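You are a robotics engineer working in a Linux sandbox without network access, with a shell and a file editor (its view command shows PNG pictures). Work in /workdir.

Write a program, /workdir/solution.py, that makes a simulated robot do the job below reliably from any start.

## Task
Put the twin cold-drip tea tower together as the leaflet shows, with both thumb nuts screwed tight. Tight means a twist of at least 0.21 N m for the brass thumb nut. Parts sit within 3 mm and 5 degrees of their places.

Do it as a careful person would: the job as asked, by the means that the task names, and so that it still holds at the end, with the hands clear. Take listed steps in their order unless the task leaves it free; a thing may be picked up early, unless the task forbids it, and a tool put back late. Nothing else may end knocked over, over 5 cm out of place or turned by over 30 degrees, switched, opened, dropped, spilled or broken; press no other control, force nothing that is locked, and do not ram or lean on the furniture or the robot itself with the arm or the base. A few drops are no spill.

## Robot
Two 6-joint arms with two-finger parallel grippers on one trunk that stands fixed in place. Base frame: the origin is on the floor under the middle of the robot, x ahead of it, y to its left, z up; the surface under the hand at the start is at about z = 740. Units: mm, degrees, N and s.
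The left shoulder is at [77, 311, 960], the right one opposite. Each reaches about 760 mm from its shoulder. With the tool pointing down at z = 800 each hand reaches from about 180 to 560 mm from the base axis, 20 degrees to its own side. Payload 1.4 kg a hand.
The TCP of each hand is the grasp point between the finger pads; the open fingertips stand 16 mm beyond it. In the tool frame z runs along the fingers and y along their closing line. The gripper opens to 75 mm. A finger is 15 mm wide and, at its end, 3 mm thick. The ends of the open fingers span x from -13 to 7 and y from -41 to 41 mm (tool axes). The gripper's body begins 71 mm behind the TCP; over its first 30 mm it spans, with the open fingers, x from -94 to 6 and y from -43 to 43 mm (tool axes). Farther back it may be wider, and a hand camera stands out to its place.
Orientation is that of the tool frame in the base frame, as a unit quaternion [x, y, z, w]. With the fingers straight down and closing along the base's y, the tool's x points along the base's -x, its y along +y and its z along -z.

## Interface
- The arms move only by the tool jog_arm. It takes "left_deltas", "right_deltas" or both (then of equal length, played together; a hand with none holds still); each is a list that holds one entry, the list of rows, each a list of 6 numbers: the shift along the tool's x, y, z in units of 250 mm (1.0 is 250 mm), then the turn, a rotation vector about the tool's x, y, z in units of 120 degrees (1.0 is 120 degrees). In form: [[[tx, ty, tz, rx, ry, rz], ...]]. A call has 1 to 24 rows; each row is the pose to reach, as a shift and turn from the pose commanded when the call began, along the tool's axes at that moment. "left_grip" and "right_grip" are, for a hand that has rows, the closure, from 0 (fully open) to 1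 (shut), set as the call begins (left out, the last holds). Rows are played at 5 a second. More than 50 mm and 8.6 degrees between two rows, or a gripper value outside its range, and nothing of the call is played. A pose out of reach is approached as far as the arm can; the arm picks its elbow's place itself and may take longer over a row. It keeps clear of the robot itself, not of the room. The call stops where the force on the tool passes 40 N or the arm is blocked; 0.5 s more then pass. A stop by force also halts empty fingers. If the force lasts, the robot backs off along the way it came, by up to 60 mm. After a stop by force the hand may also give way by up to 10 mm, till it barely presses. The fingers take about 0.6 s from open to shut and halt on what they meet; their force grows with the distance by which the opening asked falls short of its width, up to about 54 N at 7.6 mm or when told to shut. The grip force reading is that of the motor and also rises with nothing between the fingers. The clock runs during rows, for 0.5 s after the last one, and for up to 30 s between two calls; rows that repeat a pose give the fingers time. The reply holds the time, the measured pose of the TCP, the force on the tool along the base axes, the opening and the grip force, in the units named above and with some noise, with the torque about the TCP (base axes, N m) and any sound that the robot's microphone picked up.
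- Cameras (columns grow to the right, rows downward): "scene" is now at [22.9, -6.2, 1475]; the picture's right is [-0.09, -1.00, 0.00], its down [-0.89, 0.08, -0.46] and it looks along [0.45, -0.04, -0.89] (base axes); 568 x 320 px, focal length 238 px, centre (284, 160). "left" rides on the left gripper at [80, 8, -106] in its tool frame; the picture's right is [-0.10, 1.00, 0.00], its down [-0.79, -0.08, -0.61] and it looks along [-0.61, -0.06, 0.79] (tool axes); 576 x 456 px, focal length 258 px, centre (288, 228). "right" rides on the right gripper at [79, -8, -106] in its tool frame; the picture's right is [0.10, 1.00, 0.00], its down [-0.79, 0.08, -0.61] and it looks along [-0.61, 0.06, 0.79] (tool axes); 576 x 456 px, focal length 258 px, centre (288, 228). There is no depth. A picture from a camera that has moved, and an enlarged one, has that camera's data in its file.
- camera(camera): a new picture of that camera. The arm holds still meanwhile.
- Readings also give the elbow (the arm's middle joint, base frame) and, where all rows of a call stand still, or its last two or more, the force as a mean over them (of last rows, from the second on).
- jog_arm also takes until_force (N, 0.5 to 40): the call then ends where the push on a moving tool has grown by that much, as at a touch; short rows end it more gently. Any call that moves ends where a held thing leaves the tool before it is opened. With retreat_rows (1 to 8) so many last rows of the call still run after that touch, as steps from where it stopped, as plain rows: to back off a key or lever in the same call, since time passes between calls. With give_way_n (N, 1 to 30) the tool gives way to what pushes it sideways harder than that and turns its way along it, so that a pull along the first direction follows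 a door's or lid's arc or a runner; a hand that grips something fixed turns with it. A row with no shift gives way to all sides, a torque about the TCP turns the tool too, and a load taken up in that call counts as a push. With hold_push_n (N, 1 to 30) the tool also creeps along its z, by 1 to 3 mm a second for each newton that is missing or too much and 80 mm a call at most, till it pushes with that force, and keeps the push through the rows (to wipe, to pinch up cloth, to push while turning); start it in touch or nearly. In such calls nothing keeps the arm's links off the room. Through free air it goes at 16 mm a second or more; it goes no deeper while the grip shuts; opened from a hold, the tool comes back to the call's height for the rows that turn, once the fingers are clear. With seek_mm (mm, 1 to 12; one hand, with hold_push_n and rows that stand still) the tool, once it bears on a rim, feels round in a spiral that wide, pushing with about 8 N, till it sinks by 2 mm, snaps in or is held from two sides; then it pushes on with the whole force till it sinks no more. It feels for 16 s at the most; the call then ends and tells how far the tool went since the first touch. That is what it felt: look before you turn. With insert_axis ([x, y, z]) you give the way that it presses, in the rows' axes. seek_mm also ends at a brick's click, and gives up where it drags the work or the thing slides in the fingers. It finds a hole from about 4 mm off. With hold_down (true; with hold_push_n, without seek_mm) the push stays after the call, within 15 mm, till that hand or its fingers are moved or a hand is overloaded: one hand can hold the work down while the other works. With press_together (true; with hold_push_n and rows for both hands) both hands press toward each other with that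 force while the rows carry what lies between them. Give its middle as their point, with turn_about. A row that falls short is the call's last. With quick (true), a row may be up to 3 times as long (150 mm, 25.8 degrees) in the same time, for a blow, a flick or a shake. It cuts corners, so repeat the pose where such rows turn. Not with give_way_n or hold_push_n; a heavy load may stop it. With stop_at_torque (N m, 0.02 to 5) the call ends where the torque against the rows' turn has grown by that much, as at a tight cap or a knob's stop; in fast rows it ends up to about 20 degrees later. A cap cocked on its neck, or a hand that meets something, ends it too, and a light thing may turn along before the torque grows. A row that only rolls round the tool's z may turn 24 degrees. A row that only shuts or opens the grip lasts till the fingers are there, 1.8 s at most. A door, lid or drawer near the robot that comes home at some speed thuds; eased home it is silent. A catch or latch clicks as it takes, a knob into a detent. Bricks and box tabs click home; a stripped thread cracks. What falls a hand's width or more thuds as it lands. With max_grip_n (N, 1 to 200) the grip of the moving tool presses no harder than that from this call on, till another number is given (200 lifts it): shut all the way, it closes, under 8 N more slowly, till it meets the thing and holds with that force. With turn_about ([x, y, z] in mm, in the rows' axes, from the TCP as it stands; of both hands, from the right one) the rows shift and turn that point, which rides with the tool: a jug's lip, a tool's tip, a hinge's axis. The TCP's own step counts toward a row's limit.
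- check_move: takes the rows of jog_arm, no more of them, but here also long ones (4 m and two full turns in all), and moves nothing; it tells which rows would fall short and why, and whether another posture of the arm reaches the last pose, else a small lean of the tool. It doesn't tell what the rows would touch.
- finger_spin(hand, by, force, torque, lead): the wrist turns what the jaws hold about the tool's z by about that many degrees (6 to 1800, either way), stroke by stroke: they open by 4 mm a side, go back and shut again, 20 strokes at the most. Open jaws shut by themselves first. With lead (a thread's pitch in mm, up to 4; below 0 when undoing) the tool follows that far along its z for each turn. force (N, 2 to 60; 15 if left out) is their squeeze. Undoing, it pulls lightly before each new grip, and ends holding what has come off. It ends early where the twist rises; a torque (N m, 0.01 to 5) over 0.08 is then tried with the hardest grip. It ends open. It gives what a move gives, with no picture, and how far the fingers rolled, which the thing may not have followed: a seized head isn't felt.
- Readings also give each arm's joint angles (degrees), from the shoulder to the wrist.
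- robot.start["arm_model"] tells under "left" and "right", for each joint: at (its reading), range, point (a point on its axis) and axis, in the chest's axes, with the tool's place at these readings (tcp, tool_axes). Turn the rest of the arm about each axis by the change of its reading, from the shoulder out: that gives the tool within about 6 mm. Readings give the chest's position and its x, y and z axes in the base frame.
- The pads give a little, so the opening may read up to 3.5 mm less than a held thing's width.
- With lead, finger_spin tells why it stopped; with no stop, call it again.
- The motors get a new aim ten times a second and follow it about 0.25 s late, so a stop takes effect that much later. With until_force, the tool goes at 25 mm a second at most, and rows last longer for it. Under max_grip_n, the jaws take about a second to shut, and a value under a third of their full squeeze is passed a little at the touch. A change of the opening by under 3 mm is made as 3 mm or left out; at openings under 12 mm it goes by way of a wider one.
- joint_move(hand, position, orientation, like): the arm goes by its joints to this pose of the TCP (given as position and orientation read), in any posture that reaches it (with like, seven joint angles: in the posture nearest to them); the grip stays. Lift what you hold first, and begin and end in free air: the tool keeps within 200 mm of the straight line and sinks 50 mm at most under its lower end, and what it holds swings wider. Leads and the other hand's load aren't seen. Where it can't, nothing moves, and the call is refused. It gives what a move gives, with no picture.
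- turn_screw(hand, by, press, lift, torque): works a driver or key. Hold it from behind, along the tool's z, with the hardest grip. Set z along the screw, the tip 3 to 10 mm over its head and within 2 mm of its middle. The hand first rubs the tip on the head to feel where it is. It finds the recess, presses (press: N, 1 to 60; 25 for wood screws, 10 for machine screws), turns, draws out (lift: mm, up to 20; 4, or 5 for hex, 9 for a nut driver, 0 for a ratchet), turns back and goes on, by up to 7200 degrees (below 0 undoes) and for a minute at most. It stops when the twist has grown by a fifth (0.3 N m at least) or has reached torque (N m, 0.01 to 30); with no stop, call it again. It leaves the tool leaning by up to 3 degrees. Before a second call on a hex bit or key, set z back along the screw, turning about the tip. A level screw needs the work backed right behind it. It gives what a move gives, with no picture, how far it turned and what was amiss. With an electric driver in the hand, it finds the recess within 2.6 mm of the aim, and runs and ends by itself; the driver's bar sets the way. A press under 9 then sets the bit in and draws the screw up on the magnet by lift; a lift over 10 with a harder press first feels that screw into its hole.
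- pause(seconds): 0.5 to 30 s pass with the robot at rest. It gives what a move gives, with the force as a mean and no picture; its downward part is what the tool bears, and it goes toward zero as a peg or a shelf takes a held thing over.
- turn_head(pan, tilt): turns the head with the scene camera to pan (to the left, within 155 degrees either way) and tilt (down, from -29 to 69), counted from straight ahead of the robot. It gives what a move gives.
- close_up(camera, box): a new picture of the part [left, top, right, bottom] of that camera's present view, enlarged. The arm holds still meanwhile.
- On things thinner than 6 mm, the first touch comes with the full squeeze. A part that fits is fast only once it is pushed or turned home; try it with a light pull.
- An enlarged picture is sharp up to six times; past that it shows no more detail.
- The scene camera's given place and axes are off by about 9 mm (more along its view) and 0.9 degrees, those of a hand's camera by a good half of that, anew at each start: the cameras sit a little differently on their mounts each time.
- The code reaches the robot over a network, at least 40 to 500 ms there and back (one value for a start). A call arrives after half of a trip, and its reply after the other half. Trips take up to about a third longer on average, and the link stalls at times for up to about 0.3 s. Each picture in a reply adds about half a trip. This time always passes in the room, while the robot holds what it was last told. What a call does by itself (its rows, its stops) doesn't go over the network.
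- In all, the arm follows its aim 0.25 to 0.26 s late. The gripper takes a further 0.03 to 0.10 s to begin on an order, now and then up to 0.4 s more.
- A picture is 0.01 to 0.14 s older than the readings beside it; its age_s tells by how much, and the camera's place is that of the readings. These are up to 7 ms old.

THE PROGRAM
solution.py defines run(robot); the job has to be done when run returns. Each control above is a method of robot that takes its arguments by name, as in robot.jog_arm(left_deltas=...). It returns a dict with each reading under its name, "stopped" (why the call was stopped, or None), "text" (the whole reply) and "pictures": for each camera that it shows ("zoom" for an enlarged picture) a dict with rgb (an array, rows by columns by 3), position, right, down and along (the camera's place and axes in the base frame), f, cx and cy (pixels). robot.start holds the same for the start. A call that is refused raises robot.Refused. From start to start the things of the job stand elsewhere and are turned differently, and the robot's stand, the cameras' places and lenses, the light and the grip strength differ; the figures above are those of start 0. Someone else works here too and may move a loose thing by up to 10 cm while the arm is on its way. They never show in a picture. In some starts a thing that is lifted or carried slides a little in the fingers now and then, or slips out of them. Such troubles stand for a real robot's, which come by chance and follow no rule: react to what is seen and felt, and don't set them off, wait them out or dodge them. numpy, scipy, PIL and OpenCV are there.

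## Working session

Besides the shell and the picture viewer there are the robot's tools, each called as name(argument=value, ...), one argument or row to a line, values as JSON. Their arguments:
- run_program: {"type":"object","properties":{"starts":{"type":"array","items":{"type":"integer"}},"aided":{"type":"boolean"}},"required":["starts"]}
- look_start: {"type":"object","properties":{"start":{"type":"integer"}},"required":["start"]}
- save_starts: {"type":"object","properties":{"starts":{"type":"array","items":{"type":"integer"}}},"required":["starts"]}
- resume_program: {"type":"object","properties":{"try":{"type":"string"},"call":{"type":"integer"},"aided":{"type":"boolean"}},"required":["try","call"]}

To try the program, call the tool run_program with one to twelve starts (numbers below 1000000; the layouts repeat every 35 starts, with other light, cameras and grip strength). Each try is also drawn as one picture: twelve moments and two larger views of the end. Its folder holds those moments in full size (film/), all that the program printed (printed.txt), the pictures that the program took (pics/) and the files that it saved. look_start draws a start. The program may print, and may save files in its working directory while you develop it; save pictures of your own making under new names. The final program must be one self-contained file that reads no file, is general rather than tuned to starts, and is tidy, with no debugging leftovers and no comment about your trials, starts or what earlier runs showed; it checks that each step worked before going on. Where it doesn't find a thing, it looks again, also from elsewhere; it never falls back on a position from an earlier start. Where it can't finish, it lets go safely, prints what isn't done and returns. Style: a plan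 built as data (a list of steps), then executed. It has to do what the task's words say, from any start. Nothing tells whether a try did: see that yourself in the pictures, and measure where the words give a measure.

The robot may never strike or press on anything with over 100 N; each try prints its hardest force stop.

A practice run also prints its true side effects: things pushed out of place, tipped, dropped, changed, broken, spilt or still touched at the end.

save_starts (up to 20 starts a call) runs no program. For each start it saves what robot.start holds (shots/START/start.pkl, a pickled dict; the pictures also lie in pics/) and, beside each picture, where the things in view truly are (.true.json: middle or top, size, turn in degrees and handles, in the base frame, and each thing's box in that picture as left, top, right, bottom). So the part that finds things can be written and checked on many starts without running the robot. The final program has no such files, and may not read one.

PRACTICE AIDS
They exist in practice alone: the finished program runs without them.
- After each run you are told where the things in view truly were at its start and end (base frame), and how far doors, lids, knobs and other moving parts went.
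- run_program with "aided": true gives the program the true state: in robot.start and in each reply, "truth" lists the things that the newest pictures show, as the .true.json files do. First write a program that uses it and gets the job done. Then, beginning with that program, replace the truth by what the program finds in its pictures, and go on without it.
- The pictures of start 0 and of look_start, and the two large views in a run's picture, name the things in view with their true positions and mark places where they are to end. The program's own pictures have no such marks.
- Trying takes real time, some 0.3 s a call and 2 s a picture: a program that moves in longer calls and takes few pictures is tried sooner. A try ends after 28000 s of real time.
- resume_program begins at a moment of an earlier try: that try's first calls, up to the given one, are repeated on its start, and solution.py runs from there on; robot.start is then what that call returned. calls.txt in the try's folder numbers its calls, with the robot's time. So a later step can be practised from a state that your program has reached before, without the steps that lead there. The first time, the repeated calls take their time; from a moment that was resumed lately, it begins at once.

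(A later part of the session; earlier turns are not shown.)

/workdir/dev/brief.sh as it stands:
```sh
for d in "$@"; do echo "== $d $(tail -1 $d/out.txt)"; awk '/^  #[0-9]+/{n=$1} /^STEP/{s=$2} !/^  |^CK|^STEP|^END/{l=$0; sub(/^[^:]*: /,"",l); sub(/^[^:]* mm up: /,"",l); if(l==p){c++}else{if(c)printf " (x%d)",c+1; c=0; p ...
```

run_program(
  starts=[361,396,370,376,351,352,354,378,366,363,371,356],
  aided=true,
)

```text
start 361: the program ran to its end; ended at 1142 s after 698 calls; force stops 0; side effects: none; picture: runs/039_start361/film.png
truly, at the start (base frame, mm): slate tower base middle [472.0, -17.0, 872.0], turned 93.0 degrees; walnut shelf middle [336.0, 320.0, 758.0], turned -94.0 degrees; walnut shelf middle [425.0, 314.0, 758.0], turned -94.0 degrees; bamboo spacer middle [510.0, 358.0, 798.0], turned -92.0 degrees; bamboo spacer middle [505.0, 238.0, 798.0], turned -92.0 degrees; glass flask middle [595.0, -150.0, 779.0], turned 27.0 degrees; amber leaf chamber middle [451.0, -410.0, 776.0], turned 167.0 degrees; steel filter middle [359.0, -369.0, 774.0], turned -171.0 degrees; blue water tank middle [617.0, 42.0, 786.0], turned -75.0 degrees; walnut lid middle [337.0, -469.0, 749.0], turned -88.0 degrees; bamboo spacer middle [508.0, 298.0, 798.0], turned -92.0 degrees; bamboo spacer middle [503.0, 178.0, 798.0], turned -92.0 degrees; glass flask middle [469.0, -304.0, 779.0], turned 23.0 degrees; amber leaf chamber middle [653.0, -497.0, 776.0], turned -156.0 degrees; steel filter middle [310.0, -233.0, 774.0], turned -118.0 degrees; blue water tank middle [744.0, -342.0, 786.0], turned 68.0 degrees
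truly, at the end (base frame, mm): slate tower base middle [472.0, -17.0, 872.0], turned 93.0 degrees; walnut shelf middle [472.0, -17.0, 980.0], turned 93.0 degrees; walnut shelf middle [472.0, -17.0, 868.0], turned -87.0 degrees; bamboo spacer middle [467.0, 95.0, 924.0], turned -147.0 degrees; bamboo spacer middle [467.0, 95.0, 812.0], turned -118.0 degrees; glass flask middle [469.0, 28.0, 796.0], turned 15.0 degrees; amber leaf chamber middle [473.0, -62.0, 890.0], turned -130.0 degrees; steel filter middle [471.0, 28.0, 913.0], turned -78.0 degrees; blue water tank middle [352.0, -96.0, 786.0], turned -59.0 degrees; walnut lid middle [337.0, -469.0, 749.0], turned -88.0 degrees; drip needle middle [565.0, 236.0, 790.0], turned -93.0 degrees; bamboo spacer middle [477.0, -128.0, 924.0], turned -162.0 degrees; bamboo spacer middle [477.0, -128.0, 812.0], turned -132.0 degrees; glass flask middle [474.0, -62.0, 796.0], turned 69.0 degrees; amber leaf chamber middle [470.0, 28.0, 890.0], turned -93.0 degrees; steel filter middle [474.0, -62.0, 913.0], turned -85.0 degrees

start 396: the program ran to its end; ended at 2188 s after 1079 calls; force stops 0; side effects: none; picture: runs/039_start396/film.png
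truly, at the start (base frame, mm): slate tower base middle [472.0, -17.0, 872.0], turned 93.0 degrees; walnut shelf middle [335.0, 320.0, 758.0], turned -94.0 degrees; walnut shelf middle [425.0, 314.0, 758.0], turned -94.0 degrees; bamboo spacer middle [510.0, 358.0, 798.0], turned -92.0 degrees; bamboo spacer middle [505.0, 238.0, 798.0], turned -92.0 degrees; glass flask middle [595.0, -149.0, 779.0], turned 27.0 degrees; amber leaf chamber middle [451.0, -409.0, 776.0], turned 167.0 degrees; steel filter middle [359.0, -369.0, 774.0], turned -171.0 degrees; blue water tank middle [617.0, 42.0, 786.0], turned -75.0 degrees; walnut lid middle [337.0, -469.0, 749.0], turned -88.0 degrees; drip needle middle [565.0, 236.0, 790.0], turned -92.0 degrees; bamboo spacer middle [508.0, 298.0, 798.0], turned -92.0 degrees; bamboo spacer middle [503.0, 178.0, 798.0], turned -92.0 degrees; glass flask middle [469.0, -304.0, 779.0], turned 23.0 degrees; amber leaf chamber middle [653.0, -497.0, 776.0], turned -156.0 degrees; steel filter middle [311.0, -233.0, 774.0], turned -118.0 degrees
truly, at the end (base frame, mm): slate tower base middle [472.0, -17.0, 872.0], turned 93.0 degrees; walnut shelf middle [472.0, -16.0, 868.0], turned 93.0 degrees; walnut shelf middle [472.0, -17.0, 980.0], turned 93.0 degrees; bamboo spacer middle [468.0, 95.0, 924.0], turned -147.0 degrees; bamboo spacer middle [467.0, 95.0, 812.0], turned -117.0 degrees; glass flask middle [470.0, 28.0, 796.0], turned 47.0 degrees; amber leaf chamber middle [473.0, -61.0, 890.0], turned -130.0 degrees; steel filter middle [469.0, 30.0, 913.0], turned -78.0 degrees; blue water tank middle [475.0, -63.0, 1012.0], turned 50.0 degrees; walnut lid middle [470.0, 27.0, 1060.0], turned 35.0 degrees; drip needle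 middle [477.0, -64.0, 1040.0], turned -87.0 degrees; bamboo spacer middle [476.0, -128.0, 924.0], turned -163.0 degrees; bamboo spacer middle [476.0, -128.0, 812.0], turned -132.0 degrees; glass flask middle [472.0, -61.0, 796.0], turned 4.0 degrees; amber leaf chamber middle [469.0, 29.0, 890.0], turned -94.0 degrees; steel filter middle [471.0, -61.0, 913.0], turned -71.0 degrees

start 370: the program ran to its end; ended at 2417 s after 1103 calls; force stops 0; side effects: none; picture: runs/039_start370/film.png
truly, at the start (base frame, mm): slate tower base middle [490.0, -31.0, 872.0], turned -17.0 degrees; walnut shelf middle [309.0, 215.0, 758.0], turned -89.0 degrees; walnut shelf middle [399.0, 217.0, 758.0], turned -89.0 degrees; bamboo spacer middle [519.0, 311.0, 798.0], turned -97.0 degrees; bamboo spacer middle [506.0, 192.0, 798.0], turned -97.0 degrees; glass flask middle [530.0, -183.0, 779.0], turned -152.0 degrees; amber leaf chamber middle [598.0, -625.0, 776.0], turned -179.0 degrees; steel filter middle [318.0, -393.0, 774.0], turned -90.0 degrees; blue water tank middle [430.0, -621.0, 786.0], turned 108.0 degrees; walnut lid middle [331.0, -554.0, 749.0], turned 71.0 degrees; drip needle middle [565.0, 185.0, 790.0], turned -97.0 degrees; bamboo spacer middle [512.0, 252.0, 798.0], turned -97.0 degrees; bamboo spacer middle [499.0, 132.0, 798.0], turned -97.0 degrees; glass flask middle [367.0, -260.0, 779.0], turned 51.0 degrees; amber leaf chamber middle [602.0, -508.0, 767.0], turned -17.0 degrees; steel filter middle [616.0, -232.0, 774.0], turned 43.0 degrees
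truly, at the end (base frame, mm): slate tower base middle [491.0, -31.0, 872.0], turned -17.0 degrees; walnut shelf middle [490.0, -31.0, 868.0], turned 162.0 degrees; walnut shelf middle [490.0, -32.0, 980.0], turned -17.0 degrees; bamboo spacer middle [597.0, -65.0, 924.0], turned -108.0 degrees; bamboo spacer middle [383.0, 3.0, 812.0], turned -137.0 degrees; glass flask middle [532.0, -45.0, 796.0], turned -124.0 degrees; amber leaf chamber middle [532.0, -45.0, 890.0], turned -92.0 degrees; blue water tank middle [447.0, -19.0, 1012.0], turned -120.0 degrees; walnut lid middle [448.0, -19.0, 1060.0], turned -155.0 degrees; drip needle middle [535.0, -44.0, 1040.0], turned -106.0 degrees; bamboo spacer middle [384.0, 3.0, 924.0], turned -152.0 degrees; bamboo spacer middle [597.0, -65.0, 812.0], turned -93.0 degrees; glass flask middle [448.0, -19.0, 796.0], turned 94.0 degrees; amber leaf chamber middle [446.0, -18.0, 890.0], turned 74.0 degrees; blue water tank middle [533.0, -45.0, 1012.0], turned -144.0 degrees; walnut lid middle [534.0, -44.0, 1060.0], turned 69.0 degrees

start 376: the program ran to its end; ended at 2561 s after 1205 calls; force stops 0; side effects: none; picture: runs/039_start376/film.png
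truly, at the start (base frame, mm): slate tower base middle [462.0, -19.0, 872.0], turned -80.0 degrees; walnut shelf middle [224.0, 203.0, 758.0], turned -86.0 degrees; walnut shelf middle [314.0, 209.0, 758.0], turned -86.0 degrees; bamboo spacer middle [453.0, 356.0, 798.0], turned -84.0 degrees; bamboo spacer middle [467.0, 237.0, 798.0], turned -84.0 degrees; glass flask middle [221.0, -217.0, 779.0], turned -165.0 degrees; amber leaf chamber middle [230.0, -307.0, 776.0], turned -79.0 degrees; steel filter middle [282.0, -4.0, 774.0], turned -105.0 degrees; blue water tank middle [567.0, -228.0, 776.0], turned 122.0 degrees; drip needle middle [526.0, 243.0, 790.0], turned -84.0 degrees; bamboo spacer middle [460.0, 296.0, 798.0], turned -84.0 degrees; bamboo spacer middle [474.0, 177.0, 798.0], turned -84.0 degrees; glass flask middle [222.0, -399.0, 779.0], turned 20.0 degrees; amber leaf chamber middle [564.0, -397.0, 776.0], turned -88.0 degrees; steel filter middle [558.0, -542.0, 774.0], turned -5.0 degrees; blue water tank middle [380.0, -244.0, 786.0], turned -44.0 degrees
truly, at the end (base frame, mm): slate tower base middle [462.0, -19.0, 872.0], turned -80.0 degrees; walnut shelf middle [461.0, -18.0, 980.0], turned -80.0 degrees; walnut shelf middle [462.0, -20.0, 868.0], turned 100.0 degrees; bamboo spacer middle [442.0, 92.0, 924.0], turned -154.0 degrees; bamboo spacer middle [481.0, -129.0, 924.0], turned -140.0 degrees; glass flask middle [470.0, -63.0, 796.0], turned -80.0 degrees; amber leaf chamber middle [454.0, 25.0, 890.0], turned 37.0 degrees; steel filter middle [469.0, -63.0, 913.0], turned -169.0 degrees; blue water tank middle [452.0, 27.0, 1012.0], turned 141.0 degrees; walnut lid middle [453.0, 26.0, 1060.0], turned 13.0 degrees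; drip needle middle [470.0, -63.0, 1040.0], turned -139.0 degrees; bamboo spacer middle [442.0, 91.0, 812.0], turned -124.0 degrees; bamboo spacer middle [481.0, -129.0, 812.0], turned -140.0 degrees; glass flask middle [454.0, 24.0, 796.0], turned 160.0 degrees; amber leaf chamber middle [469.0, -64.0, 890.0], turned -48.0 degrees; steel filter middle [454.0, 26.0, 913.0], turned 110.0 degrees

start 351: the program ran to its end; ended at 2290 s after 1081 calls; force stops 0; side effects: none; picture: runs/039_start351/film.png
truly, at the start (base frame, mm): slate tower base middle [470.0, 56.0, 872.0], turned -106.0 degrees; walnut shelf middle [298.0, 341.0, 758.0], turned -87.0 degrees; walnut shelf middle [369.0, 356.0, 758.0], turned -87.0 degrees; bamboo spacer middle [491.0, 349.0, 798.0], turned -112.0 degrees; glass flask middle [607.0, -72.0, 779.0], turned -83.0 degrees; amber leaf chamber middle [589.0, -450.0, 776.0], turned 89.0 degrees; steel filter middle [381.0, -135.0, 774.0], turned -77.0 degrees; blue water tank middle [607.0, 54.0, 786.0], turned -88.0 degrees; walnut lid middle [311.0, -429.0, 749.0], turned 53.0 degrees; drip needle middle [546.0, 326.0, 790.0], turned -112.0 degrees; bamboo spacer middle [513.0, 404.0, 798.0], turned -112.0 degrees; bamboo spacer middle [468.0, 293.0, 798.0], turned -112.0 degrees; glass flask middle [700.0, -192.0, 779.0], turned 152.0 degrees; amber leaf chamber middle [628.0, -328.0, 776.0], turned 79.0 degrees; steel filter middle [368.0, -253.0, 774.0], turned -60.0 degrees; blue water tank middle [318.0, 56.0, 786.0], turned -103.0 degrees
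truly, at the end (base frame, mm): slate tower base middle [470.0, 56.0, 872.0], turned -106.0 degrees; walnut shelf middle [471.0, 57.0, 868.0], turned -106.0 degrees; walnut shelf middle [470.0, 57.0, 980.0], turned 74.0 degrees; bamboo spacer middle [440.0, -51.0, 924.0], turned -165.0 degrees; bamboo spacer middle [440.0, -51.0, 812.0], turned -180.0 degrees; glass flask middle [481.0, 100.0, 796.0], turned -69.0 degrees; amber leaf chamber middle [459.0, 13.0, 890.0], turned 103.0 degrees; steel filter middle [481.0, 100.0, 913.0], turned -62.0 degrees; blue water tank middle [457.0, 13.0, 1012.0], turned -119.0 degrees; walnut lid middle [458.0, 13.0, 1060.0], turned 171.0 degrees; drip needle middle [481.0, 100.0, 1040.0], turned -90.0 degrees; bamboo spacer middle [500.0, 165.0, 924.0], turned -150.0 degrees; bamboo spacer middle [500.0, 164.0, 812.0], turned -135.0 degrees; glass flask middle [457.0, 13.0, 796.0], turned -91.0 degrees; amber leaf chamber middle [482.0, 100.0, 890.0], turned 168.0 degrees; steel filter middle [458.0, 13.0, 913.0], turned -2.0 degrees

start 352: the program ran to its end; ended at 2218 s after 1064 calls; force stops 0; side effects: none; picture: runs/039_start352/film.png
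truly, at the start (base frame, mm): slate tower base middle [367.0, -29.0, 872.0], turned 55.0 degrees; walnut shelf middle [192.0, 308.0, 758.0], turned -91.0 degrees; walnut shelf middle [282.0, 306.0, 758.0], turned -91.0 degrees; bamboo spacer middle [401.0, 388.0, 798.0], turned -80.0 degrees; bamboo spacer middle [421.0, 270.0, 798.0], turned -80.0 degrees; glass flask middle [279.0, -241.0, 779.0], turned -101.0 degrees; amber leaf chamber middle [535.0, -348.0, 776.0], turned 141.0 degrees; steel filter middle [202.0, -215.0, 774.0], turned -171.0 degrees; blue water tank middle [410.0, -227.0, 792.0], turned -90.0 degrees; walnut lid middle [192.0, -341.0, 749.0], turned 24.0 degrees; drip needle middle [481.0, 280.0, 790.0], turned -80.0 degrees; bamboo spacer middle [411.0, 329.0, 798.0], turned -80.0 degrees; bamboo spacer middle [432.0, 211.0, 798.0], turned -80.0 degrees; glass flask middle [303.0, -343.0, 779.0], turned 149.0 degrees; steel filter middle [306.0, -470.0, 774.0], turned 9.0 degrees; blue water tank middle [497.0, -235.0, 786.0], turned -14.0 degrees
truly, at the end (base frame, mm): slate tower base middle [367.0, -31.0, 872.0], turned 54.0 degrees; walnut shelf middle [367.0, -31.0, 980.0], turned -126.0 degrees; walnut shelf middle [367.0, -31.0, 868.0], turned -126.0 degrees; bamboo spacer middle [301.0, -122.0, 924.0], turned 175.0 degrees; bamboo spacer middle [432.0, 60.0, 812.0], turned -125.0 degrees; glass flask middle [340.0, -68.0, 796.0], turned -138.0 degrees; amber leaf chamber middle [394.0, 5.0, 890.0], turned -116.0 degrees; steel filter middle [343.0, -67.0, 913.0], turned 3.0 degrees; blue water tank middle [340.0, -68.0, 1012.0], turned -94.0 degrees; walnut lid middle [340.0, -69.0, 1060.0], turned 33.0 degrees; drip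 needle middle [394.0, 5.0, 1040.0], turned -155.0 degrees; bamboo spacer middle [432.0, 61.0, 924.0], turned -140.0 degrees; bamboo spacer middle [302.0, -122.0, 812.0], turned -155.0 degrees; glass flask middle [394.0, 6.0, 796.0], turned -157.0 degrees; amber leaf chamber middle [341.0, -67.0, 890.0], turned -35.0 degrees; steel filter middle [393.0, 6.0, 913.0], turned 138.0 degrees

start 354: the program ran to its end; ended at 1300 s after 735 calls; force stops 0; side effects: none; picture: runs/039_start354/film.png
truly, at the start (base frame, mm): slate tower base middle [460.0, 27.0, 872.0], turned 75.0 degrees; walnut shelf middle [200.0, 314.0, 758.0], turned -84.0 degrees; walnut shelf middle [337.0, 415.0, 752.0], turned 85.0 degrees; bamboo spacer middle [438.0, 415.0, 798.0], turned -84.0 degrees; bamboo spacer middle [451.0, 296.0, 798.0], turned -84.0 degrees; glass flask middle [302.0, 83.0, 779.0], turned -74.0 degrees; amber leaf chamber middle [213.0, -219.0, 776.0], turned -74.0 degrees; steel filter middle [230.0, -323.0, 774.0], turned -66.0 degrees; blue water tank middle [323.0, -350.0, 786.0], turned -118.0 degrees; drip needle middle [511.0, 302.0, 790.0], turned -84.0 degrees; bamboo spacer middle [444.0, 355.0, 798.0], turned -84.0 degrees; bamboo spacer middle [458.0, 236.0, 798.0], turned -84.0 degrees; glass flask middle [207.0, -46.0, 779.0], turned 163.0 degrees; amber leaf chamber middle [606.0, -370.0, 776.0], turned 124.0 degrees; steel filter middle [328.0, -180.0, 774.0], turned -148.0 degrees; blue water tank middle [314.0, -45.0, 786.0], turned -35.0 degrees
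truly, at the end (base frame, mm): slate tower base middle [460.0, 27.0, 872.0], turned 75.0 degrees; walnut shelf middle [460.0, 28.0, 868.0], turned -105.0 degrees; walnut shelf middle [321.0, 414.0, 755.0], turned 79.0 degrees; bamboo spacer middle [432.0, -81.0, 924.0], turned -165.0 degrees; bamboo spacer middle [488.0, 135.0, 812.0], turned -119.0 degrees; glass flask middle [470.0, 71.0, 796.0], turned 17.0 degrees; amber leaf chamber middle [447.0, -15.0, 890.0], turned 62.0 degrees; steel filter middle [448.0, -15.0, 913.0], turned 40.0 degrees; blue water tank middle [323.0, -350.0, 786.0], turned -118.0 degrees; walnut lid middle [284.0, -554.0, 749.0], turned 162.0 degrees; drip needle middle [511.0, 302.0, 790.0], turned -84.0 degrees; bamboo spacer middle [489.0, 135.0, 924.0], turned -134.0 degrees; bamboo spacer middle [431.0, -81.0, 812.0], turned -134.0 degrees; glass flask middle [448.0, -17.0, 796.0], turned -62.0 degrees; amber leaf chamber middle [471.0, 71.0, 890.0], turned -147.0 degrees; steel filter middle [470.0, 71.0, 913.0], turned -104.0 degrees

start 378: the program ran to its end; ended at 2306 s after 1017 calls; force stops 0; side effects: none; picture: runs/039_start378/film.png
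truly, at the start (base frame, mm): slate tower base middle [483.0, 33.0, 872.0], turned 71.0 degrees; walnut shelf middle [259.0, 346.0, 758.0], turned -94.0 degrees; walnut shelf middle [349.0, 339.0, 758.0], turned -94.0 degrees; bamboo spacer middle [450.0, 425.0, 798.0], turned -87.0 degrees; bamboo spacer middle [456.0, 305.0, 798.0], turned -87.0 degrees; glass flask middle [247.0, -1.0, 779.0], turned -179.0 degrees; amber leaf chamber middle [318.0, -477.0, 776.0], turned 110.0 degrees; steel filter middle [375.0, -148.0, 774.0], turned 90.0 degrees; blue water tank middle [244.0, -348.0, 786.0], turned 147.0 degrees; walnut lid middle [618.0, -248.0, 749.0], turned -114.0 degrees; drip needle middle [516.0, 308.0, 790.0], turned -87.0 degrees; bamboo spacer middle [453.0, 365.0, 798.0], turned -87.0 degrees; bamboo spacer middle [459.0, 245.0, 798.0], turned -87.0 degrees; glass flask middle [265.0, -147.0, 779.0], turned 109.0 degrees; amber leaf chamber middle [492.0, -512.0, 776.0], turned -103.0 degrees; steel filter middle [548.0, -373.0, 774.0], turned 138.0 degrees
truly, at the end (base frame, mm): slate tower base middle [482.0, 33.0, 872.0], turned 71.0 degrees; walnut shelf middle [482.0, 33.0, 980.0], turned -109.0 degrees; walnut shelf middle [483.0, 34.0, 868.0], turned -109.0 degrees; bamboo spacer middle [446.0, -72.0, 924.0], turned -138.0 degrees; bamboo spacer middle [446.0, -72.0, 812.0], turned -153.0 degrees; glass flask middle [469.0, -9.0, 796.0], turned -167.0 degrees; amber leaf chamber middle [467.0, -9.0, 890.0], turned -180.0 degrees; steel filter middle [496.0, 75.0, 913.0], turned 117.0 degrees; blue water tank middle [467.0, -9.0, 1012.0], turned -141.0 degrees; walnut lid middle [468.0, -9.0, 1060.0], turned -134.0 degrees; drip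 needle middle [497.0, 75.0, 1040.0], turned -78.0 degrees; bamboo spacer middle [519.0, 139.0, 924.0], turned -138.0 degrees; bamboo spacer middle [519.0, 139.0, 812.0], turned -108.0 degrees; glass flask middle [496.0, 75.0, 796.0], turned 46.0 degrees; amber leaf chamber middle [497.0, 76.0, 890.0], turned 13.0 degrees; steel filter middle [466.0, -9.0, 913.0], turned 162.0 degrees

start 366: the program ran to its end; ended at 2042 s after 1033 calls; force stops 0; side effects: none; picture: runs/039_start366/film.png
truly, at the start (base frame, mm): slate tower base middle [355.0, -81.0, 872.0], turned -84.0 degrees; walnut shelf middle [215.0, 213.0, 758.0], turned -91.0 degrees; walnut shelf middle [305.0, 211.0, 758.0], turned -91.0 degrees; bamboo spacer middle [424.0, 331.0, 798.0], turned -87.0 degrees; bamboo spacer middle [429.0, 212.0, 798.0], turned -87.0 degrees; glass flask middle [225.0, -68.0, 779.0], turned -30.0 degrees; amber leaf chamber middle [501.0, -335.0, 776.0], turned -20.0 degrees; steel filter middle [335.0, -267.0, 774.0], turned -153.0 degrees; blue water tank middle [295.0, -543.0, 786.0], turned 26.0 degrees; walnut lid middle [198.0, -549.0, 749.0], turned 105.0 degrees; drip needle middle [489.0, 214.0, 790.0], turned -87.0 degrees; bamboo spacer middle [426.0, 271.0, 798.0], turned -87.0 degrees; bamboo spacer middle [432.0, 152.0, 798.0], turned -87.0 degrees; glass flask middle [470.0, -605.0, 779.0], turned -92.0 degrees; amber leaf chamber middle [291.0, -430.0, 776.0], turned 21.0 degrees; steel filter middle [186.0, -250.0, 774.0], turned -64.0 degrees
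truly, at the end (base frame, mm): slate tower base middle [355.0, -81.0, 872.0], turned -84.0 degrees; walnut shelf middle [356.0, -81.0, 980.0], turned -84.0 degrees; walnut shelf middle [355.0, -80.0, 868.0], turned -84.0 degrees; bamboo spacer middle [343.0, 30.0, 924.0], turned -158.0 degrees; bamboo spacer middle [343.0, 31.0, 812.0], turned -128.0 degrees; glass flask middle [361.0, -126.0, 796.0], turned 21.0 degrees; amber leaf chamber middle [359.0, -125.0, 890.0], turned -14.0 degrees; steel filter middle [350.0, -36.0, 913.0], turned -162.0 degrees; blue water tank middle [350.0, -37.0, 1012.0], turned -179.0 degrees; walnut lid middle [360.0, -126.0, 1060.0], turned -112.0 degrees; drip needle middle [349.0, -37.0, 1040.0], turned -159.0 degrees; bamboo spacer middle [367.0, -192.0, 924.0], turned -158.0 degrees; bamboo spacer middle [367.0, -192.0, 812.0], turned -143.0 degrees; glass flask middle [351.0, -37.0, 796.0], turned 50.0 degrees; amber leaf chamber middle [349.0, -36.0, 890.0], turned 132.0 degrees; steel filter middle [359.0, -126.0, 913.0], turned -88.0 degrees

start 363: the program ran to its end; ended at 2640 s after 1071 calls; force stops 1, the hardest at 40 N; side effects: none; picture: runs/039_start363/film.png
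truly, at the start (base frame, mm): slate tower base middle [321.0, -54.0, 872.0], turned -39.0 degrees; walnut shelf middle [189.0, 239.0, 758.0], turned -84.0 degrees; walnut shelf middle [278.0, 249.0, 758.0], turned -84.0 degrees; bamboo spacer middle [386.0, 317.0, 798.0], turned -96.0 degrees; bamboo spacer middle [373.0, 198.0, 798.0], turned -96.0 degrees; glass flask middle [308.0, -251.0, 779.0], turned 141.0 degrees; amber leaf chamber middle [330.0, -511.0, 776.0], turned -90.0 degrees; steel filter middle [183.0, -269.0, 774.0], turned 70.0 degrees; blue water tank middle [323.0, -382.0, 774.0], turned 93.0 degrees; walnut lid middle [245.0, -516.0, 749.0], turned -27.0 degrees; drip needle middle [433.0, 191.0, 790.0], turned -96.0 degrees; bamboo spacer middle [380.0, 257.0, 798.0], turned -96.0 degrees; bamboo spacer middle [367.0, 138.0, 798.0], turned -96.0 degrees; glass flask middle [242.0, -383.0, 779.0], turned -137.0 degrees; amber leaf chamber middle [410.0, -645.0, 776.0], turned 172.0 degrees; blue water tank middle [499.0, -415.0, 786.0], turned -90.0 degrees
truly, at the end (base frame, mm): slate tower base middle [321.0, -54.0, 872.0], turned -39.0 degrees; walnut shelf middle [321.0, -54.0, 980.0], turned -39.0 degrees; walnut shelf middle [321.0, -54.0, 868.0], turned -39.0 degrees; bamboo spacer middle [234.0, 17.0, 812.0], turned -144.0 degrees; bamboo spacer middle [409.0, -124.0, 924.0], turned -144.0 degrees; glass flask middle [357.0, -82.0, 796.0], turned 36.0 degrees; amber leaf chamber middle [355.0, -82.0, 890.0], turned 21.0 degrees; steel filter middle [286.0, -26.0, 913.0], turned 1.0 degrees; blue water tank middle [286.0, -27.0, 1012.0], turned -22.0 degrees; walnut lid middle [355.0, -82.0, 1060.0], turned 111.0 degrees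; drip needle middle [285.0, -27.0, 1040.0], turned -175.0 degrees; bamboo spacer middle [234.0, 17.0, 924.0], turned -174.0 degrees; bamboo spacer middle [408.0, -124.0, 812.0], turned -144.0 degrees; glass flask middle [286.0, -25.0, 796.0], turned -101.0 degrees; amber leaf chamber middle [286.0, -26.0, 890.0], turned -17.0 degrees; blue water tank middle [355.0, -83.0, 1012.0], turned 5.0 degrees

start 371: the program ran to its end; ended at 2166 s after 1060 calls; force stops 0; side effects: none; picture: runs/039_start371/film.png
truly, at the start (base frame, mm): slate tower base middle [343.0, -34.0, 872.0], turned -89.0 degrees; walnut shelf middle [268.0, 272.0, 758.0], turned -92.0 degrees; walnut shelf middle [545.0, 404.0, 746.0], turned 84.0 degrees; bamboo spacer middle [363.0, 390.0, 798.0], turned -89.0 degrees; bamboo spacer middle [366.0, 270.0, 798.0], turned -89.0 degrees; glass flask middle [213.0, 59.0, 779.0], turned -59.0 degrees; amber leaf chamber middle [471.0, -148.0, 776.0], turned 132.0 degrees; steel filter middle [319.0, -413.0, 774.0], turned 175.0 degrees; blue water tank middle [469.0, -40.0, 786.0], turned 152.0 degrees; walnut lid middle [245.0, -309.0, 749.0], turned -57.0 degrees; drip needle middle [426.0, 271.0, 790.0], turned -89.0 degrees; bamboo spacer middle [365.0, 330.0, 798.0], turned -89.0 degrees; bamboo spacer middle [367.0, 210.0, 798.0], turned -89.0 degrees; glass flask middle [413.0, -558.0, 779.0], turned 19.0 degrees; amber leaf chamber middle [232.0, -451.0, 776.0], turned -175.0 degrees; steel filter middle [193.0, -87.0, 774.0], turned -109.0 degrees
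truly, at the end (base frame, mm): slate tower base middle [343.0, -34.0, 872.0], turned -89.0 degrees; walnut shelf middle [343.0, -34.0, 980.0], turned -89.0 degrees; walnut shelf middle [343.0, -35.0, 868.0], turned -89.0 degrees; bamboo spacer middle [341.0, 78.0, 924.0], turned -133.0 degrees; bamboo spacer middle [341.0, 78.0, 812.0], turned -148.0 degrees; glass flask middle [341.0, 11.0, 796.0], turned -179.0 degrees; amber leaf chamber middle [344.0, -80.0, 890.0], turned 133.0 degrees; steel filter middle [343.0, -79.0, 913.0], turned -80.0 degrees; blue water tank middle [343.0, 11.0, 1012.0], turned -178.0 degrees; walnut lid middle [343.0, -79.0, 1060.0], turned -10.0 degrees; drip needle middle [343.0, -78.0, 1040.0], turned -164.0 degrees; bamboo spacer middle [345.0, -146.0, 924.0], turned -148.0 degrees; bamboo spacer middle [345.0, -146.0, 812.0], turned -163.0 degrees; glass flask middle [344.0, -79.0, 796.0], turned 20.0 degrees; amber leaf chamber middle [342.0, 11.0, 890.0], turned -9.0 degrees; steel filter middle [341.0, 11.0, 913.0], turned 107.0 degrees

start 356: the program ran to its end; ended at 2026 s after 983 calls; force stops 0; side effects: none; picture: runs/039_start356/film.png
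truly, at the start (base frame, mm): slate tower base middle [441.0, -34.0, 872.0], turned -132.0 degrees; walnut shelf middle [229.0, 278.0, 758.0], turned -98.0 degrees; walnut shelf middle [360.0, 355.0, 758.0], turned 92.0 degrees; bamboo spacer middle [449.0, 384.0, 798.0], turned -74.0 degrees; bamboo spacer middle [482.0, 268.0, 798.0], turned -74.0 degrees; glass flask middle [386.0, -300.0, 779.0], turned -7.0 degrees; amber leaf chamber middle [552.0, -518.0, 776.0], turned -19.0 degrees; steel filter middle [224.0, -192.0, 774.0], turned 104.0 degrees; blue water tank middle [393.0, -419.0, 786.0], turned -104.0 degrees; walnut lid middle [261.0, -388.0, 749.0], turned 24.0 degrees; drip needle middle [539.0, 284.0, 790.0], turned -74.0 degrees; bamboo spacer middle [465.0, 326.0, 798.0], turned -74.0 degrees; bamboo spacer middle [498.0, 210.0, 798.0], turned -74.0 degrees; glass flask middle [269.0, -261.0, 779.0], turned 177.0 degrees; amber leaf chamber middle [456.0, -579.0, 776.0], turned -76.0 degrees; steel filter middle [258.0, -113.0, 774.0], turned 43.0 degrees
truly, at the end (base frame, mm): slate tower base middle [441.0, -34.0, 872.0], turned -133.0 degrees; walnut shelf middle [441.0, -34.0, 980.0], turned -133.0 degrees; walnut shelf middle [442.0, -34.0, 868.0], turned 47.0 degrees; bamboo spacer middle [365.0, -117.0, 924.0], turned -163.0 degrees; bamboo spacer middle [517.0, 48.0, 812.0], turned -117.0 degrees; glass flask middle [470.0, -2.0, 796.0], turned -36.0 degrees; amber leaf chamber middle [471.0, -1.0, 890.0], turned 58.0 degrees; steel filter middle [410.0, -68.0, 913.0], turned 152.0 degrees; blue water tank middle [471.0, -1.0, 1012.0], turned 3.0 degrees; walnut lid middle [471.0, -2.0, 1060.0], turned 132.0 degrees; drip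 needle middle [411.0, -70.0, 1040.0], turned -146.0 degrees; bamboo spacer middle [517.0, 48.0, 924.0], turned -133.0 degrees; bamboo spacer middle [365.0, -117.0, 812.0], turned -147.0 degrees; glass flask middle [410.0, -68.0, 796.0], turned -106.0 degrees; amber leaf chamber middle [410.0, -67.0, 890.0], turned 46.0 degrees; steel filter middle [471.0, -1.0, 913.0], turned 90.0 degrees
```

```bash
cd /workdir; bash dev/brief.sh runs/039_* 2>&1 | cut -c1-260; python3 dev/final.py runs/039_*
```

```text
== runs/039_start351 END [#1081 t2289 real3004 cpu193 278MB]
  s23 #1078 FINISHED
== runs/039_start352 END [#1064 t2218 real2967 cpu232 586MB]
  s7 #316 the chamber has moved
  s23 #1061 FINISHED
== runs/039_start354 END [#735 t1275 real1534 cpu152 598MB]
  s6 #234 stopped in row 7 (left hand): the held thing left the tool; the commanded pose is now the measured one
  s10 #539 the filter is not seated
  s13 #661 no hand can take the shelf to its place (x2)
  s13 #680 no hand can take the shelf or push it clear (x10)
  s13 #734 GAVE UP
== runs/039_start356 END [#983 t2026 real3021 cpu174 299MB]
  s23 #980 FINISHED
== runs/039_start361 END [#698 t1112 real1357 cpu134 270MB]
  s15 #613 stopped in row 7 (left hand): the held thing left the tool; the commanded pose is now the measured one
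  s15 #627 the nut is not where it was (x2)
  s15 #649 no hand can take the nut or push it clear (x9)
  s15 #697 GAVE UP
== runs/039_start363 END [#1071 t2639 real3419 cpu244 571MB]
  s4 #172 stopped in row 7 (right hand): the force on the tool passed its limit at 40 N (the readings are from after the stop); the commande
  s14 #607 stopped in row 6 (left hand): the held thing left the tool; the commanded pose is now the measured one
  s23 #1069 FINISHED
== runs/039_start366 END [#1033 t2042 real2848 cpu258 626MB]
  s23 #994 the needle is not seated
  s23 #1030 FINISHED
== runs/039_start370 END [#1103 t2416 real3305 cpu221 269MB]
  s9 #367 the filter is not seated
  s21 #967 the lid is not seated
  s23 #1100 FINISHED
== runs/039_start371 END [#1060 t2166 real3040 cpu237 260MB]
  s1 #81 table: the filter is not where it was
  s23 #1023 the needle is not seated
  s23 #1057 FINISHED
== runs/039_start376 END [#1205 t2561 real3391 cpu328 616MB]
  s5 #180 stopped in row 5 (right hand): the held thing left the tool; the commanded pose is now the measured one
  s5 #205 something is in the right hand's way (x2)
  s21 #1068 the lid is not seated (x2)
  s23 #1203 FINISHED
== runs/039_start378 END [#1017 t2305 real3094 cpu183 249MB]
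  s23 #1014 FINISHED
== runs/039_start396 END [#1079 t2188 real3156 cpu191 274MB]
  s18 #837 the tank is not where it was
  s22 #1008 the needle has come out again
  s23 #1077 FINISHED
039_start351 base moved 0 | sp 1.6/0 1.1/0 1.6/0 1.1/0 | fl 1.6/0 0.6/0 | sh 1.4/0 1.0/0 | ch 0.8/0 1.4/0 | fi 1.6/0 0.5/0 | nu - - | ta - 0.6/0 | li - 0.5/0 | ne 1.6/0 -
039_start352 base moved 2 | sp 0.9/0 0.9/0 1.6/0 0.4/0 | fl 0.8/0 0.8/0 | sh 0.0/0 0.0/0 | ch 0.7/0 0.6/0 | fi 0.7/0 2.5/0 | nu - - | ta - 0.8/0 | li - 1.7/0 | ne 0.7/0 -
039_start354 base moved 0 | sp 0.2/0 0.2/0 0.2/0 1.0/0 | fl 1.7/0 0.6/0 | sh 1.0/0 1.0/6 | ch 0.8/0 2.0/0 | fi 1.7/0 1.5/0 | nu - - | ta - - | li - - | ne - -
039_start356 base moved 0 | sp 0.4/0 1.2/0 0.4/0 1.2/0 | fl 1.9/0 1.1/0 | sh 1.0/0 0.0/0 | ch 0.7/0 0.3/0 | fi 0.7/0 1.1/0 | nu - - | ta 1.3/0 - | li 1.1/0 - | ne - 3.2/0
039_start361 base moved 0 | sp 1.2/0 0.9/0 1.2/0 0.9/0 | fl 0.4/0 0.6/0 | sh 1.0/0 0.0/0 | ch 1.4/0 0.4/0 | fi 0.4/0 1.4/0 | nu - - | ta - - | li - - | ne - -
039_start363 base moved 0 | sp 0.5/0 0.5/0 1.1/0 0.5/0 | fl 1.1/0 0.7/0 | sh 0.0/0 0.0/0 | ch 1.0/0 0.3/0 | fi 1.6/0 0.3/0 | nu - - | ta - 1.3/0 | li 1.0/0 - | ne - 1.7/0
039_start366 base moved 0 | sp 0.5/0 0.7/0 0.5/0 0.5/0 | fl 1.3/0 1.0/0 | sh 1.0/0 1.0/0 | ch 1.0/0 1.3/0 | fi 0.7/0 0.4/0 | nu - - | ta 0.7/0 1.0/0 | li 1.3/0 - | ne - 1.5/0
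039_start370 base moved 1 | sp 1.7/0 1.5/0 1.7/0 1.3/0 | fl 2.2/0 1.2/0 | sh 1.0/0 1.4/0 | ch 2.2/0 2.0/0 | fi 2.0/0 2.3/0 | nu - - | ta - 1.5/0 | li - 1.2/0 | ne 1.0/0 -
039_start371 base moved 0 | sp 0.0/0 0.0/0 0.0/0 0.0/0 | fl 0.2/0 1.2/0 | sh 1.0/0 0.0/0 | ch 1.0/0 0.2/0 | fi 0.8/0 1.2/0 | nu - - | ta - 0.8/0 | li 0.8/0 - | ne 1.3/0 -
039_start376 base moved 0 | sp 0.5/0 0.6/0 0.5/0 0.9/0 | fl 0.4/0 1.3/0 | sh 1.0/0 1.4/0 | ch 1.1/0 0.4/0 | fi 0.9/0 0.7/0 | nu - - | ta - 2.3/0 | li - 1.4/0 | ne 0.4/0 -
039_start378 base moved 1 | sp 0.5/0 1.0/0 0.5/0 1.0/0 | fl 0.9/0 1.7/0 | sh 1.4/0 0.0/0 | ch 0.6/0 0.7/0 | fi 0.9/0 1.5/0 | nu - - | ta - 0.7/0 | li - 0.9/0 | ne 0.7/0 -
039_start396 base moved 0 | sp 2.0/0 0.9/0 2.0/0 1.9/0 | fl 2.5/0 0.4/0 | sh 1.0/0 0.0/0 | ch 1.6/0 1.2/0 | fi 3.5/0 2.2/0 | nu - - | ta 1.2/0 - | li - 1.0/0 | ne 3.4/0 -
```

```bash
cd /workdir && awk '/^STEP 15/,0' runs/039_start361/out.txt | grep -v "locate\|flipped\|head \|doubt" | cut -c1-200 | head -60; grep nut runs/039_start361/truth.txt | tail -8; ls runs/039_start361/v | grep jpg | tail -22 | tr '\n' ' '
```

```text
STEP 15 fit part: nut at 112 mm along, 254 mm up
  #603 grasp left 23.28 9.38 [566.06 300.43 820] [13.5 30 6] 70.00 [-1.46 -5.45 15.55] [465.98 98.51 993.5]
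  #607 confirm nu:0.96/121 | nu:0.92/55
  #607 confirmed [0.28 -1.83 0.2 -0.29 0.02 -0]
  #610 at grasp [0.11 0.36 1.14 -0.04 -0.07 -0.11]
  #611 shut [-0.2 0.41 1.62 0.13 0.08 -0.1] 28.40
  #613 tower 2 0.86 653 [-0.06 -0.18 0 0 0 0.08]
   STOP 614 jog_arm stopped in row 7 (left hand): the held thing left the tool; the commanded pose is now the measured one
   TEXT 614 ['heard: thud', 'stopped in row 7 (left hand): the held thing left the tool; the commanded pose is now the measured one']
fit part: nut at 112 mm along, 254 mm up: stopped in row 7 (left hand): the held thing left the tool; the commanded pose is now the measured one
  #624 tower 2 0.85 775 [-0.32 -0.2 0 0 0 0.01]
  #624 found nut [606.95 -154.27 754.7] 89.87 [0.99 0.82 14] 1.45
  #624 grasp right 7.49 4.04 [608.89 -146.51 754.69] [13.5 30 6] 70.00 [5.64 -0 15.55] [465.98 98.51 993.5]
  #627 confirm nu:0.24/140 | nu:1.00/20
fit part: nut at 112 mm along, 254 mm up: the nut is not where it was
  #634 tower 2 0.85 775 [-0.11 -0.06 0 0 0 0.02]
  #634 found nut [606.94 -154.27 754.7] 89.86 [0.99 0.81 14] 1.24
  #634 grasp right 10.60 4.03 [608.88 -146.51 754.68] [13.5 30 6] 70.00 [5.64 -0 15.55] [465.98 98.51 993.5]
  #637 confirm nu:0.24/145 | nu:1.00/20
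fit part: nut at 112 mm along, 254 mm up: the nut is not where it was
  #644 tower 2 0.85 774 [-0.15 -0.06 0 0 0 0.04]
  #644 lead nut [606.76 -154.26 754.66] 90.01 [0.99 0.81 14] 1.03
  #644 lead nut [593 133 754.7] 90.00 [0.71 0.63 12] 0.96
  #644 searching {'nut': 1} [606.94 -154.27 769.7]
  #647 found nut [521.42 -77.71 777.21] 86.81 [0.78 0.63 46] 1.59
  #649 nudge [-1.84 34.95 -0] 0 0.00 False
  #649 nudge [-4.73 89.88 -0] 0 0.00 False
  #649 nudge [-7.89 149.79 -0] 0 0.00 False
  #649 nudge [1.84 -34.95 0] 0 0.00 False
  #649 nudge [4.73 -89.88 0] 0 6.20 False
  #649 nudge [7.89 -149.79 0] 0 48.28 False
  #649 nudge [34.95 1.84 -0] 0 0.00 False
  #649 nudge [89.88 4.73 -0] 0 0.00 False
  #649 nudge [149.79 7.89 -0] 0 0.00 False
  #649 nudge [34.95 1.84 -0] -0.79 0.00 False
  #649 nudge [34.95 1.84 -0] 0.79 0.00 False
fit part: nut at 112 mm along, 254 mm up: no hand can take the nut or push it clear
  #655 tower 2 0.84 774 [-0.38 -0.23 0 0 0 0.08]
  #655 nudge [-1.84 34.95 -0] 0 0.00 False
  #655 nudge [-4.73 89.88 -0] 0 0.00 False
  #655 nudge [-7.89 149.79 -0] 0 0.00 False
  #655 nudge [1.84 -34.95 0] 0 0.00 False
  #655 nudge [4.73 -89.88 0] 0 6.20 False
  #655 nudge [7.89 -149.79 0] 0 48.28 False
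  #655 nudge [34.95 1.84 -0] 0 0.00 False
  #655 nudge [89.88 4.73 -0] 0 0.00 False
  #655 nudge [149.79 7.89 -0] 0 0.00 False
  #655 nudge [34.95 1.84 -0] -0.79 0.00 False
  #655 nudge [34.95 1.84 -0] 0.79 0.00 False
fit part: nut at 112 mm along, 254 mm up: no hand can take the nut or push it clear
  #661 tower 2 0.85 775 [-0.31 -0.17 0 0 0 0.01]
  #661 nudge [-1.84 34.95 -0] 0 0.00 False
  #661 nudge [-4.73 89.88 -0] 0 0.00 False
  #661 nudge [-7.89 149.79 -0] 0 0.00 False
  #661 nudge [1.84 -34.95 0] 0 0.00 False
  #661 nudge [4.73 -89.88 0] 0 6.20 False
  #661 nudge [7.89 -149.79 0] 0 48.28 False
  #661 nudge [34.95 1.84 -0] 0 0.00 False
  #661 nudge [89.88 4.73 -0] 0 0.00 False
  #661 nudge [149.79 7.89 -0] 0 0.00 False
#536 walnut shelf [472.0, -14.0, 1012.0] 93.0 1
#537 walnut shelf [473.0, -16.0, 1016.0] 93.0 0
#538 walnut shelf [473.0, -16.0, 1017.0] 93.0 0
#539 walnut shelf [473.0, -16.0, 1020.0] 93.0 0
#540 walnut shelf [473.0, -16.0, 1019.0] 93.0 1
#543 walnut shelf [472.0, -16.0, 1001.0] 93.0 0
#546 walnut shelf [472.0, -17.0, 980.0] 93.0 1
#546 walnut shelf [473.0, -17.0, 868.0] -87.0 0
0576_sight.jpg 0584_sight.jpg 0592_sight.jpg 0595_sight.jpg 0598_sight.jpg 0603_seated.jpg 0607_confirm.jpg 0624_map.jpg 0627_confirm.jpg 0634_map.jpg 0637_confirm.jpg 0644_map.jpg 0647_search.jpg 0655_map.jpg 0661_map.jpg 0667_map.jpg 0673_map.jpg 0679_map.jpg 0685_map.jpg 0691_map.jpg 0697_map.jpg 0698_end.jpg 
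```

```bash
cd /workdir && awk '/^STEP 6/,/^STEP 7/' runs/039_start354/out.txt | grep -v "locate\|flipped\|head \|doubt\|sight\|drag" | cut -c1-200 | head -40;  awk '/^STEP 13/,0' runs/039_start354/out.txt | grep -v "locate\|flipped\|head \|doubt" | cut -c1-200 | head -40; grep shelf runs/039_start354/truth.txt | head -12
```

```text
STEP 6 fit part: shelf at 0 mm along, 122 mm up
  #224 grasp left 8.23 4.73 [331.6 418.5 747.13] [14 56 6] 0.00 [0 -0 20] [245 0 740]
  #230 confirm sh:0.89/153 | sh:0.90/150
  #230 confirmed [-2.57 1.49 0.27 0.06 0.22 -0.02]
  #233 at grasp [-0.97 -0.59 0.73 0.11 0.01 0.15]
  #234 shut [-0.63 -0.23 1.06 0.11 0.01 0.15] 55.30
   STOP 235 jog_arm stopped in row 7 (left hand): the held thing left the tool; the commanded pose is now the measured one
   TEXT 235 ['stopped in row 7 (left hand): the held thing left the tool; the commanded pose is now the measured one']
fit part: shelf at 0 mm along, 122 mm up: stopped in row 7 (left hand): the held thing left the tool; the commanded pose is now the measured one
  #245 tower 2 0.84 496 [0.23 -0.61 0 0 0 -0.15]
  #245 searching {'shelf': 1} [329.84 416.25 775]
  #247 found shelf [313.3 412.9 755.55] 19.55 [0.96 1.03 226] 2.21
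  #252 confirm sh:0.90/64 | sh:0.95/156
  #252 confirmed [-0.01 -0.08 -3.61 0.18 -0.14 0.46]
  #256 at grasp [0.16 -0.82 -0.54 0.4 0.16 -0.04]
  #261 confirm sh:0.94/94 | sh:0.96/139
  #261 confirmed [2.7 8.28 -1.02 -0.09 -0.29 7.61]
  #261 grasp left -29.60 0.98 [212.5 317.69 752.84] [14 56 6] 40.00 [93.86 0 18.6] [245 0 740]
  #264 confirm sh:0.94/113 | sh:0.82/130
  #264 confirmed [0.71 0.92 -0.05 0.36 0.11 0.09]
  #268 at grasp [1.04 1.62 0.23 0.07 -0 -0.09]
  #269 shut [1.6 2.11 1.8 -0.17 0.27 -0.6] 55.60
  #278 put down [-0.26 -1.55 2.58 -0.05 0.15 0.01]
  #281 grasp right 19.38 7.34 [246.55 -0.26 740] [14 56 6] 36.00 [-3.53 0 18.85] [520 -475 740]
  #286 confirm sh:0.96/135 | sh:0.88/145
  #286 confirmed [2.54 4.98 2.59 -0.08 -0.25 -0.28]
  #291 at grasp [1.07 -1.08 0.07 -0.24 0.02 0.19]
  #292 shut [-0.16 -0.36 0.92 -0.02 0.14 -0.2] 55.00
  #302 put down [-1.12 -2.7 1.71 -0.2 0.4 -0.09]
  #305 grasp right -3.54 5.60 [522.7 -476.12 740] [14 56 6] 56.00 [125.97 -0 17.36] [454.69 27.84 862]
  #308 confirm sh:0.96/38 | sh:0.91/244
  #308 confirmed [1.87 1.5 0.91 0.18 0.32 0.48]
  #312 at grasp [-0.95 -1.19 -2.74 -0.02 -0.35 -0.37]
  #313 shut [-0.75 -0.59 -2.5 -0.13 -0.24 -0.41] 55.40
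  #315 tower 2 0.86 442 [0.18 -0.66 0 0 0 -0.13]
  #327 hover 2.76 11.95 [-0.75 -2.11 152.56 -0.23 0.71 0.28]
  #335 hover 3.19 9.17 [-0.87 -2.22 150.25 0.01 -0.47 0.43]
  #340 hover 0.30 10.08 [-0.29 -0.03 151.88 -0.12 -0.1 0.02]
  #341 lower 135.00 139.50 height 135.63 [-1.85 0.3 135.17 -0.22 -0.23 -0.01] [1.5 0 0.1]
  #343 entered? [1.16 134.3] 142.00
STEP 13 fit part: shelf at 0 mm along, 234 mm up
  #661 confirm sh:0.93/88 | sh:0.95/196
  #661 confirmed [2.27 -0.47 1.25 -0.1 -0.16 0.14]
fit part: shelf at 0 mm along, 234 mm up: no hand can take the shelf to its place
  #669 tower 2 0.75 730 [-0.17 -1.42 0 0 0 -0.19]
  #673 confirm sh:0.94/212 | sh:0.94/197
  #673 confirmed [0.74 -0.86 -0.62 -0.03 -0.26 -0.21]
fit part: shelf at 0 mm along, 234 mm up: no hand can take the shelf to its place
  #680 tower 2 0.75 730 [-0.16 -1.37 0 0 0 -0.17]
  #680 nudge [34.38 -6.56 -0] 0 0.00 False
  #680 nudge [-34.38 6.56 0] 0 0.00 False
  #680 nudge [-88.41 16.86 0] 0 0.00 False
  #680 nudge [6.56 34.38 -0] 0 0.00 False
  #680 nudge [-6.56 -34.38 0] 0 0.00 False
  #680 nudge [-16.86 -88.41 0] 0 0.00 False
  #680 nudge [-28.11 -147.34 0] 0 0.00 False
  #680 nudge [6.56 34.38 -0] 0.79 0.00 False
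fit part: shelf at 0 mm along, 234 mm up: no hand can take the shelf or push it clear
  #686 tower 2 0.75 730 [-0.2 -1.37 0 0 0 -0.18]
  #686 nudge [34.38 -6.56 -0] 0 0.00 False
  #686 nudge [-34.38 6.56 0] 0 0.00 False
  #686 nudge [-88.41 16.86 0] 0 0.00 False
  #686 nudge [6.56 34.38 -0] 0 0.00 False
  #686 nudge [-6.56 -34.38 0] 0 0.00 False
  #686 nudge [-16.86 -88.41 0] 0 0.00 False
  #686 nudge [-28.11 -147.34 0] 0 0.00 False
  #686 nudge [6.56 34.38 -0] 0.79 0.00 False
fit part: shelf at 0 mm along, 234 mm up: no hand can take the shelf or push it clear
  #692 tower 2 0.75 730 [-0.16 -1.35 0 0 0 -0.19]
  #692 nudge [34.38 -6.56 -0] 0 0.00 False
  #692 nudge [-34.38 6.56 0] 0 0.00 False
  #692 nudge [-88.41 16.86 0] 0 0.00 False
  #692 nudge [6.56 34.38 -0] 0 0.00 False
  #692 nudge [-6.56 -34.38 0] 0 0.00 False
  #692 nudge [-16.86 -88.41 0] 0 0.00 False
  #692 nudge [-28.11 -147.34 0] 0 0.00 False
  #692 nudge [6.56 34.38 -0] 0.79 0.00 False
fit part: shelf at 0 mm along, 234 mm up: no hand can take the shelf or push it clear
  #698 tower 2 0.75 730 [-0.18 -1.33 0 0 0 -0.18]
  #698 nudge [34.38 -6.56 -0] 0 0.00 False
#0 walnut shelf [200.0, 314.0, 758.0] -84.0 0
#0 walnut shelf [337.0, 415.0, 752.0] 85.0 13
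#163 walnut shelf [200.0, 314.0, 758.0] -84.0 0
#163 walnut shelf [337.0, 415.0, 752.0] 85.0 13
#235 walnut shelf [321.0, 414.0, 755.0] 79.0 20
#257 walnut shelf [217.0, 316.0, 758.0] -92.0 0
#258 walnut shelf [218.0, 316.0, 758.0] -93.0 0
#269 walnut shelf [216.0, 316.0, 758.0] -92.0 0
#270 walnut shelf [219.0, 319.0, 788.0] -93.0 1
#271 walnut shelf [252.0, 62.0, 840.0] -90.0 2
#272 walnut shelf [249.0, 3.0, 775.0] -89.0 1
#274 walnut shelf [248.0, 3.0, 775.0] -89.0 1
```

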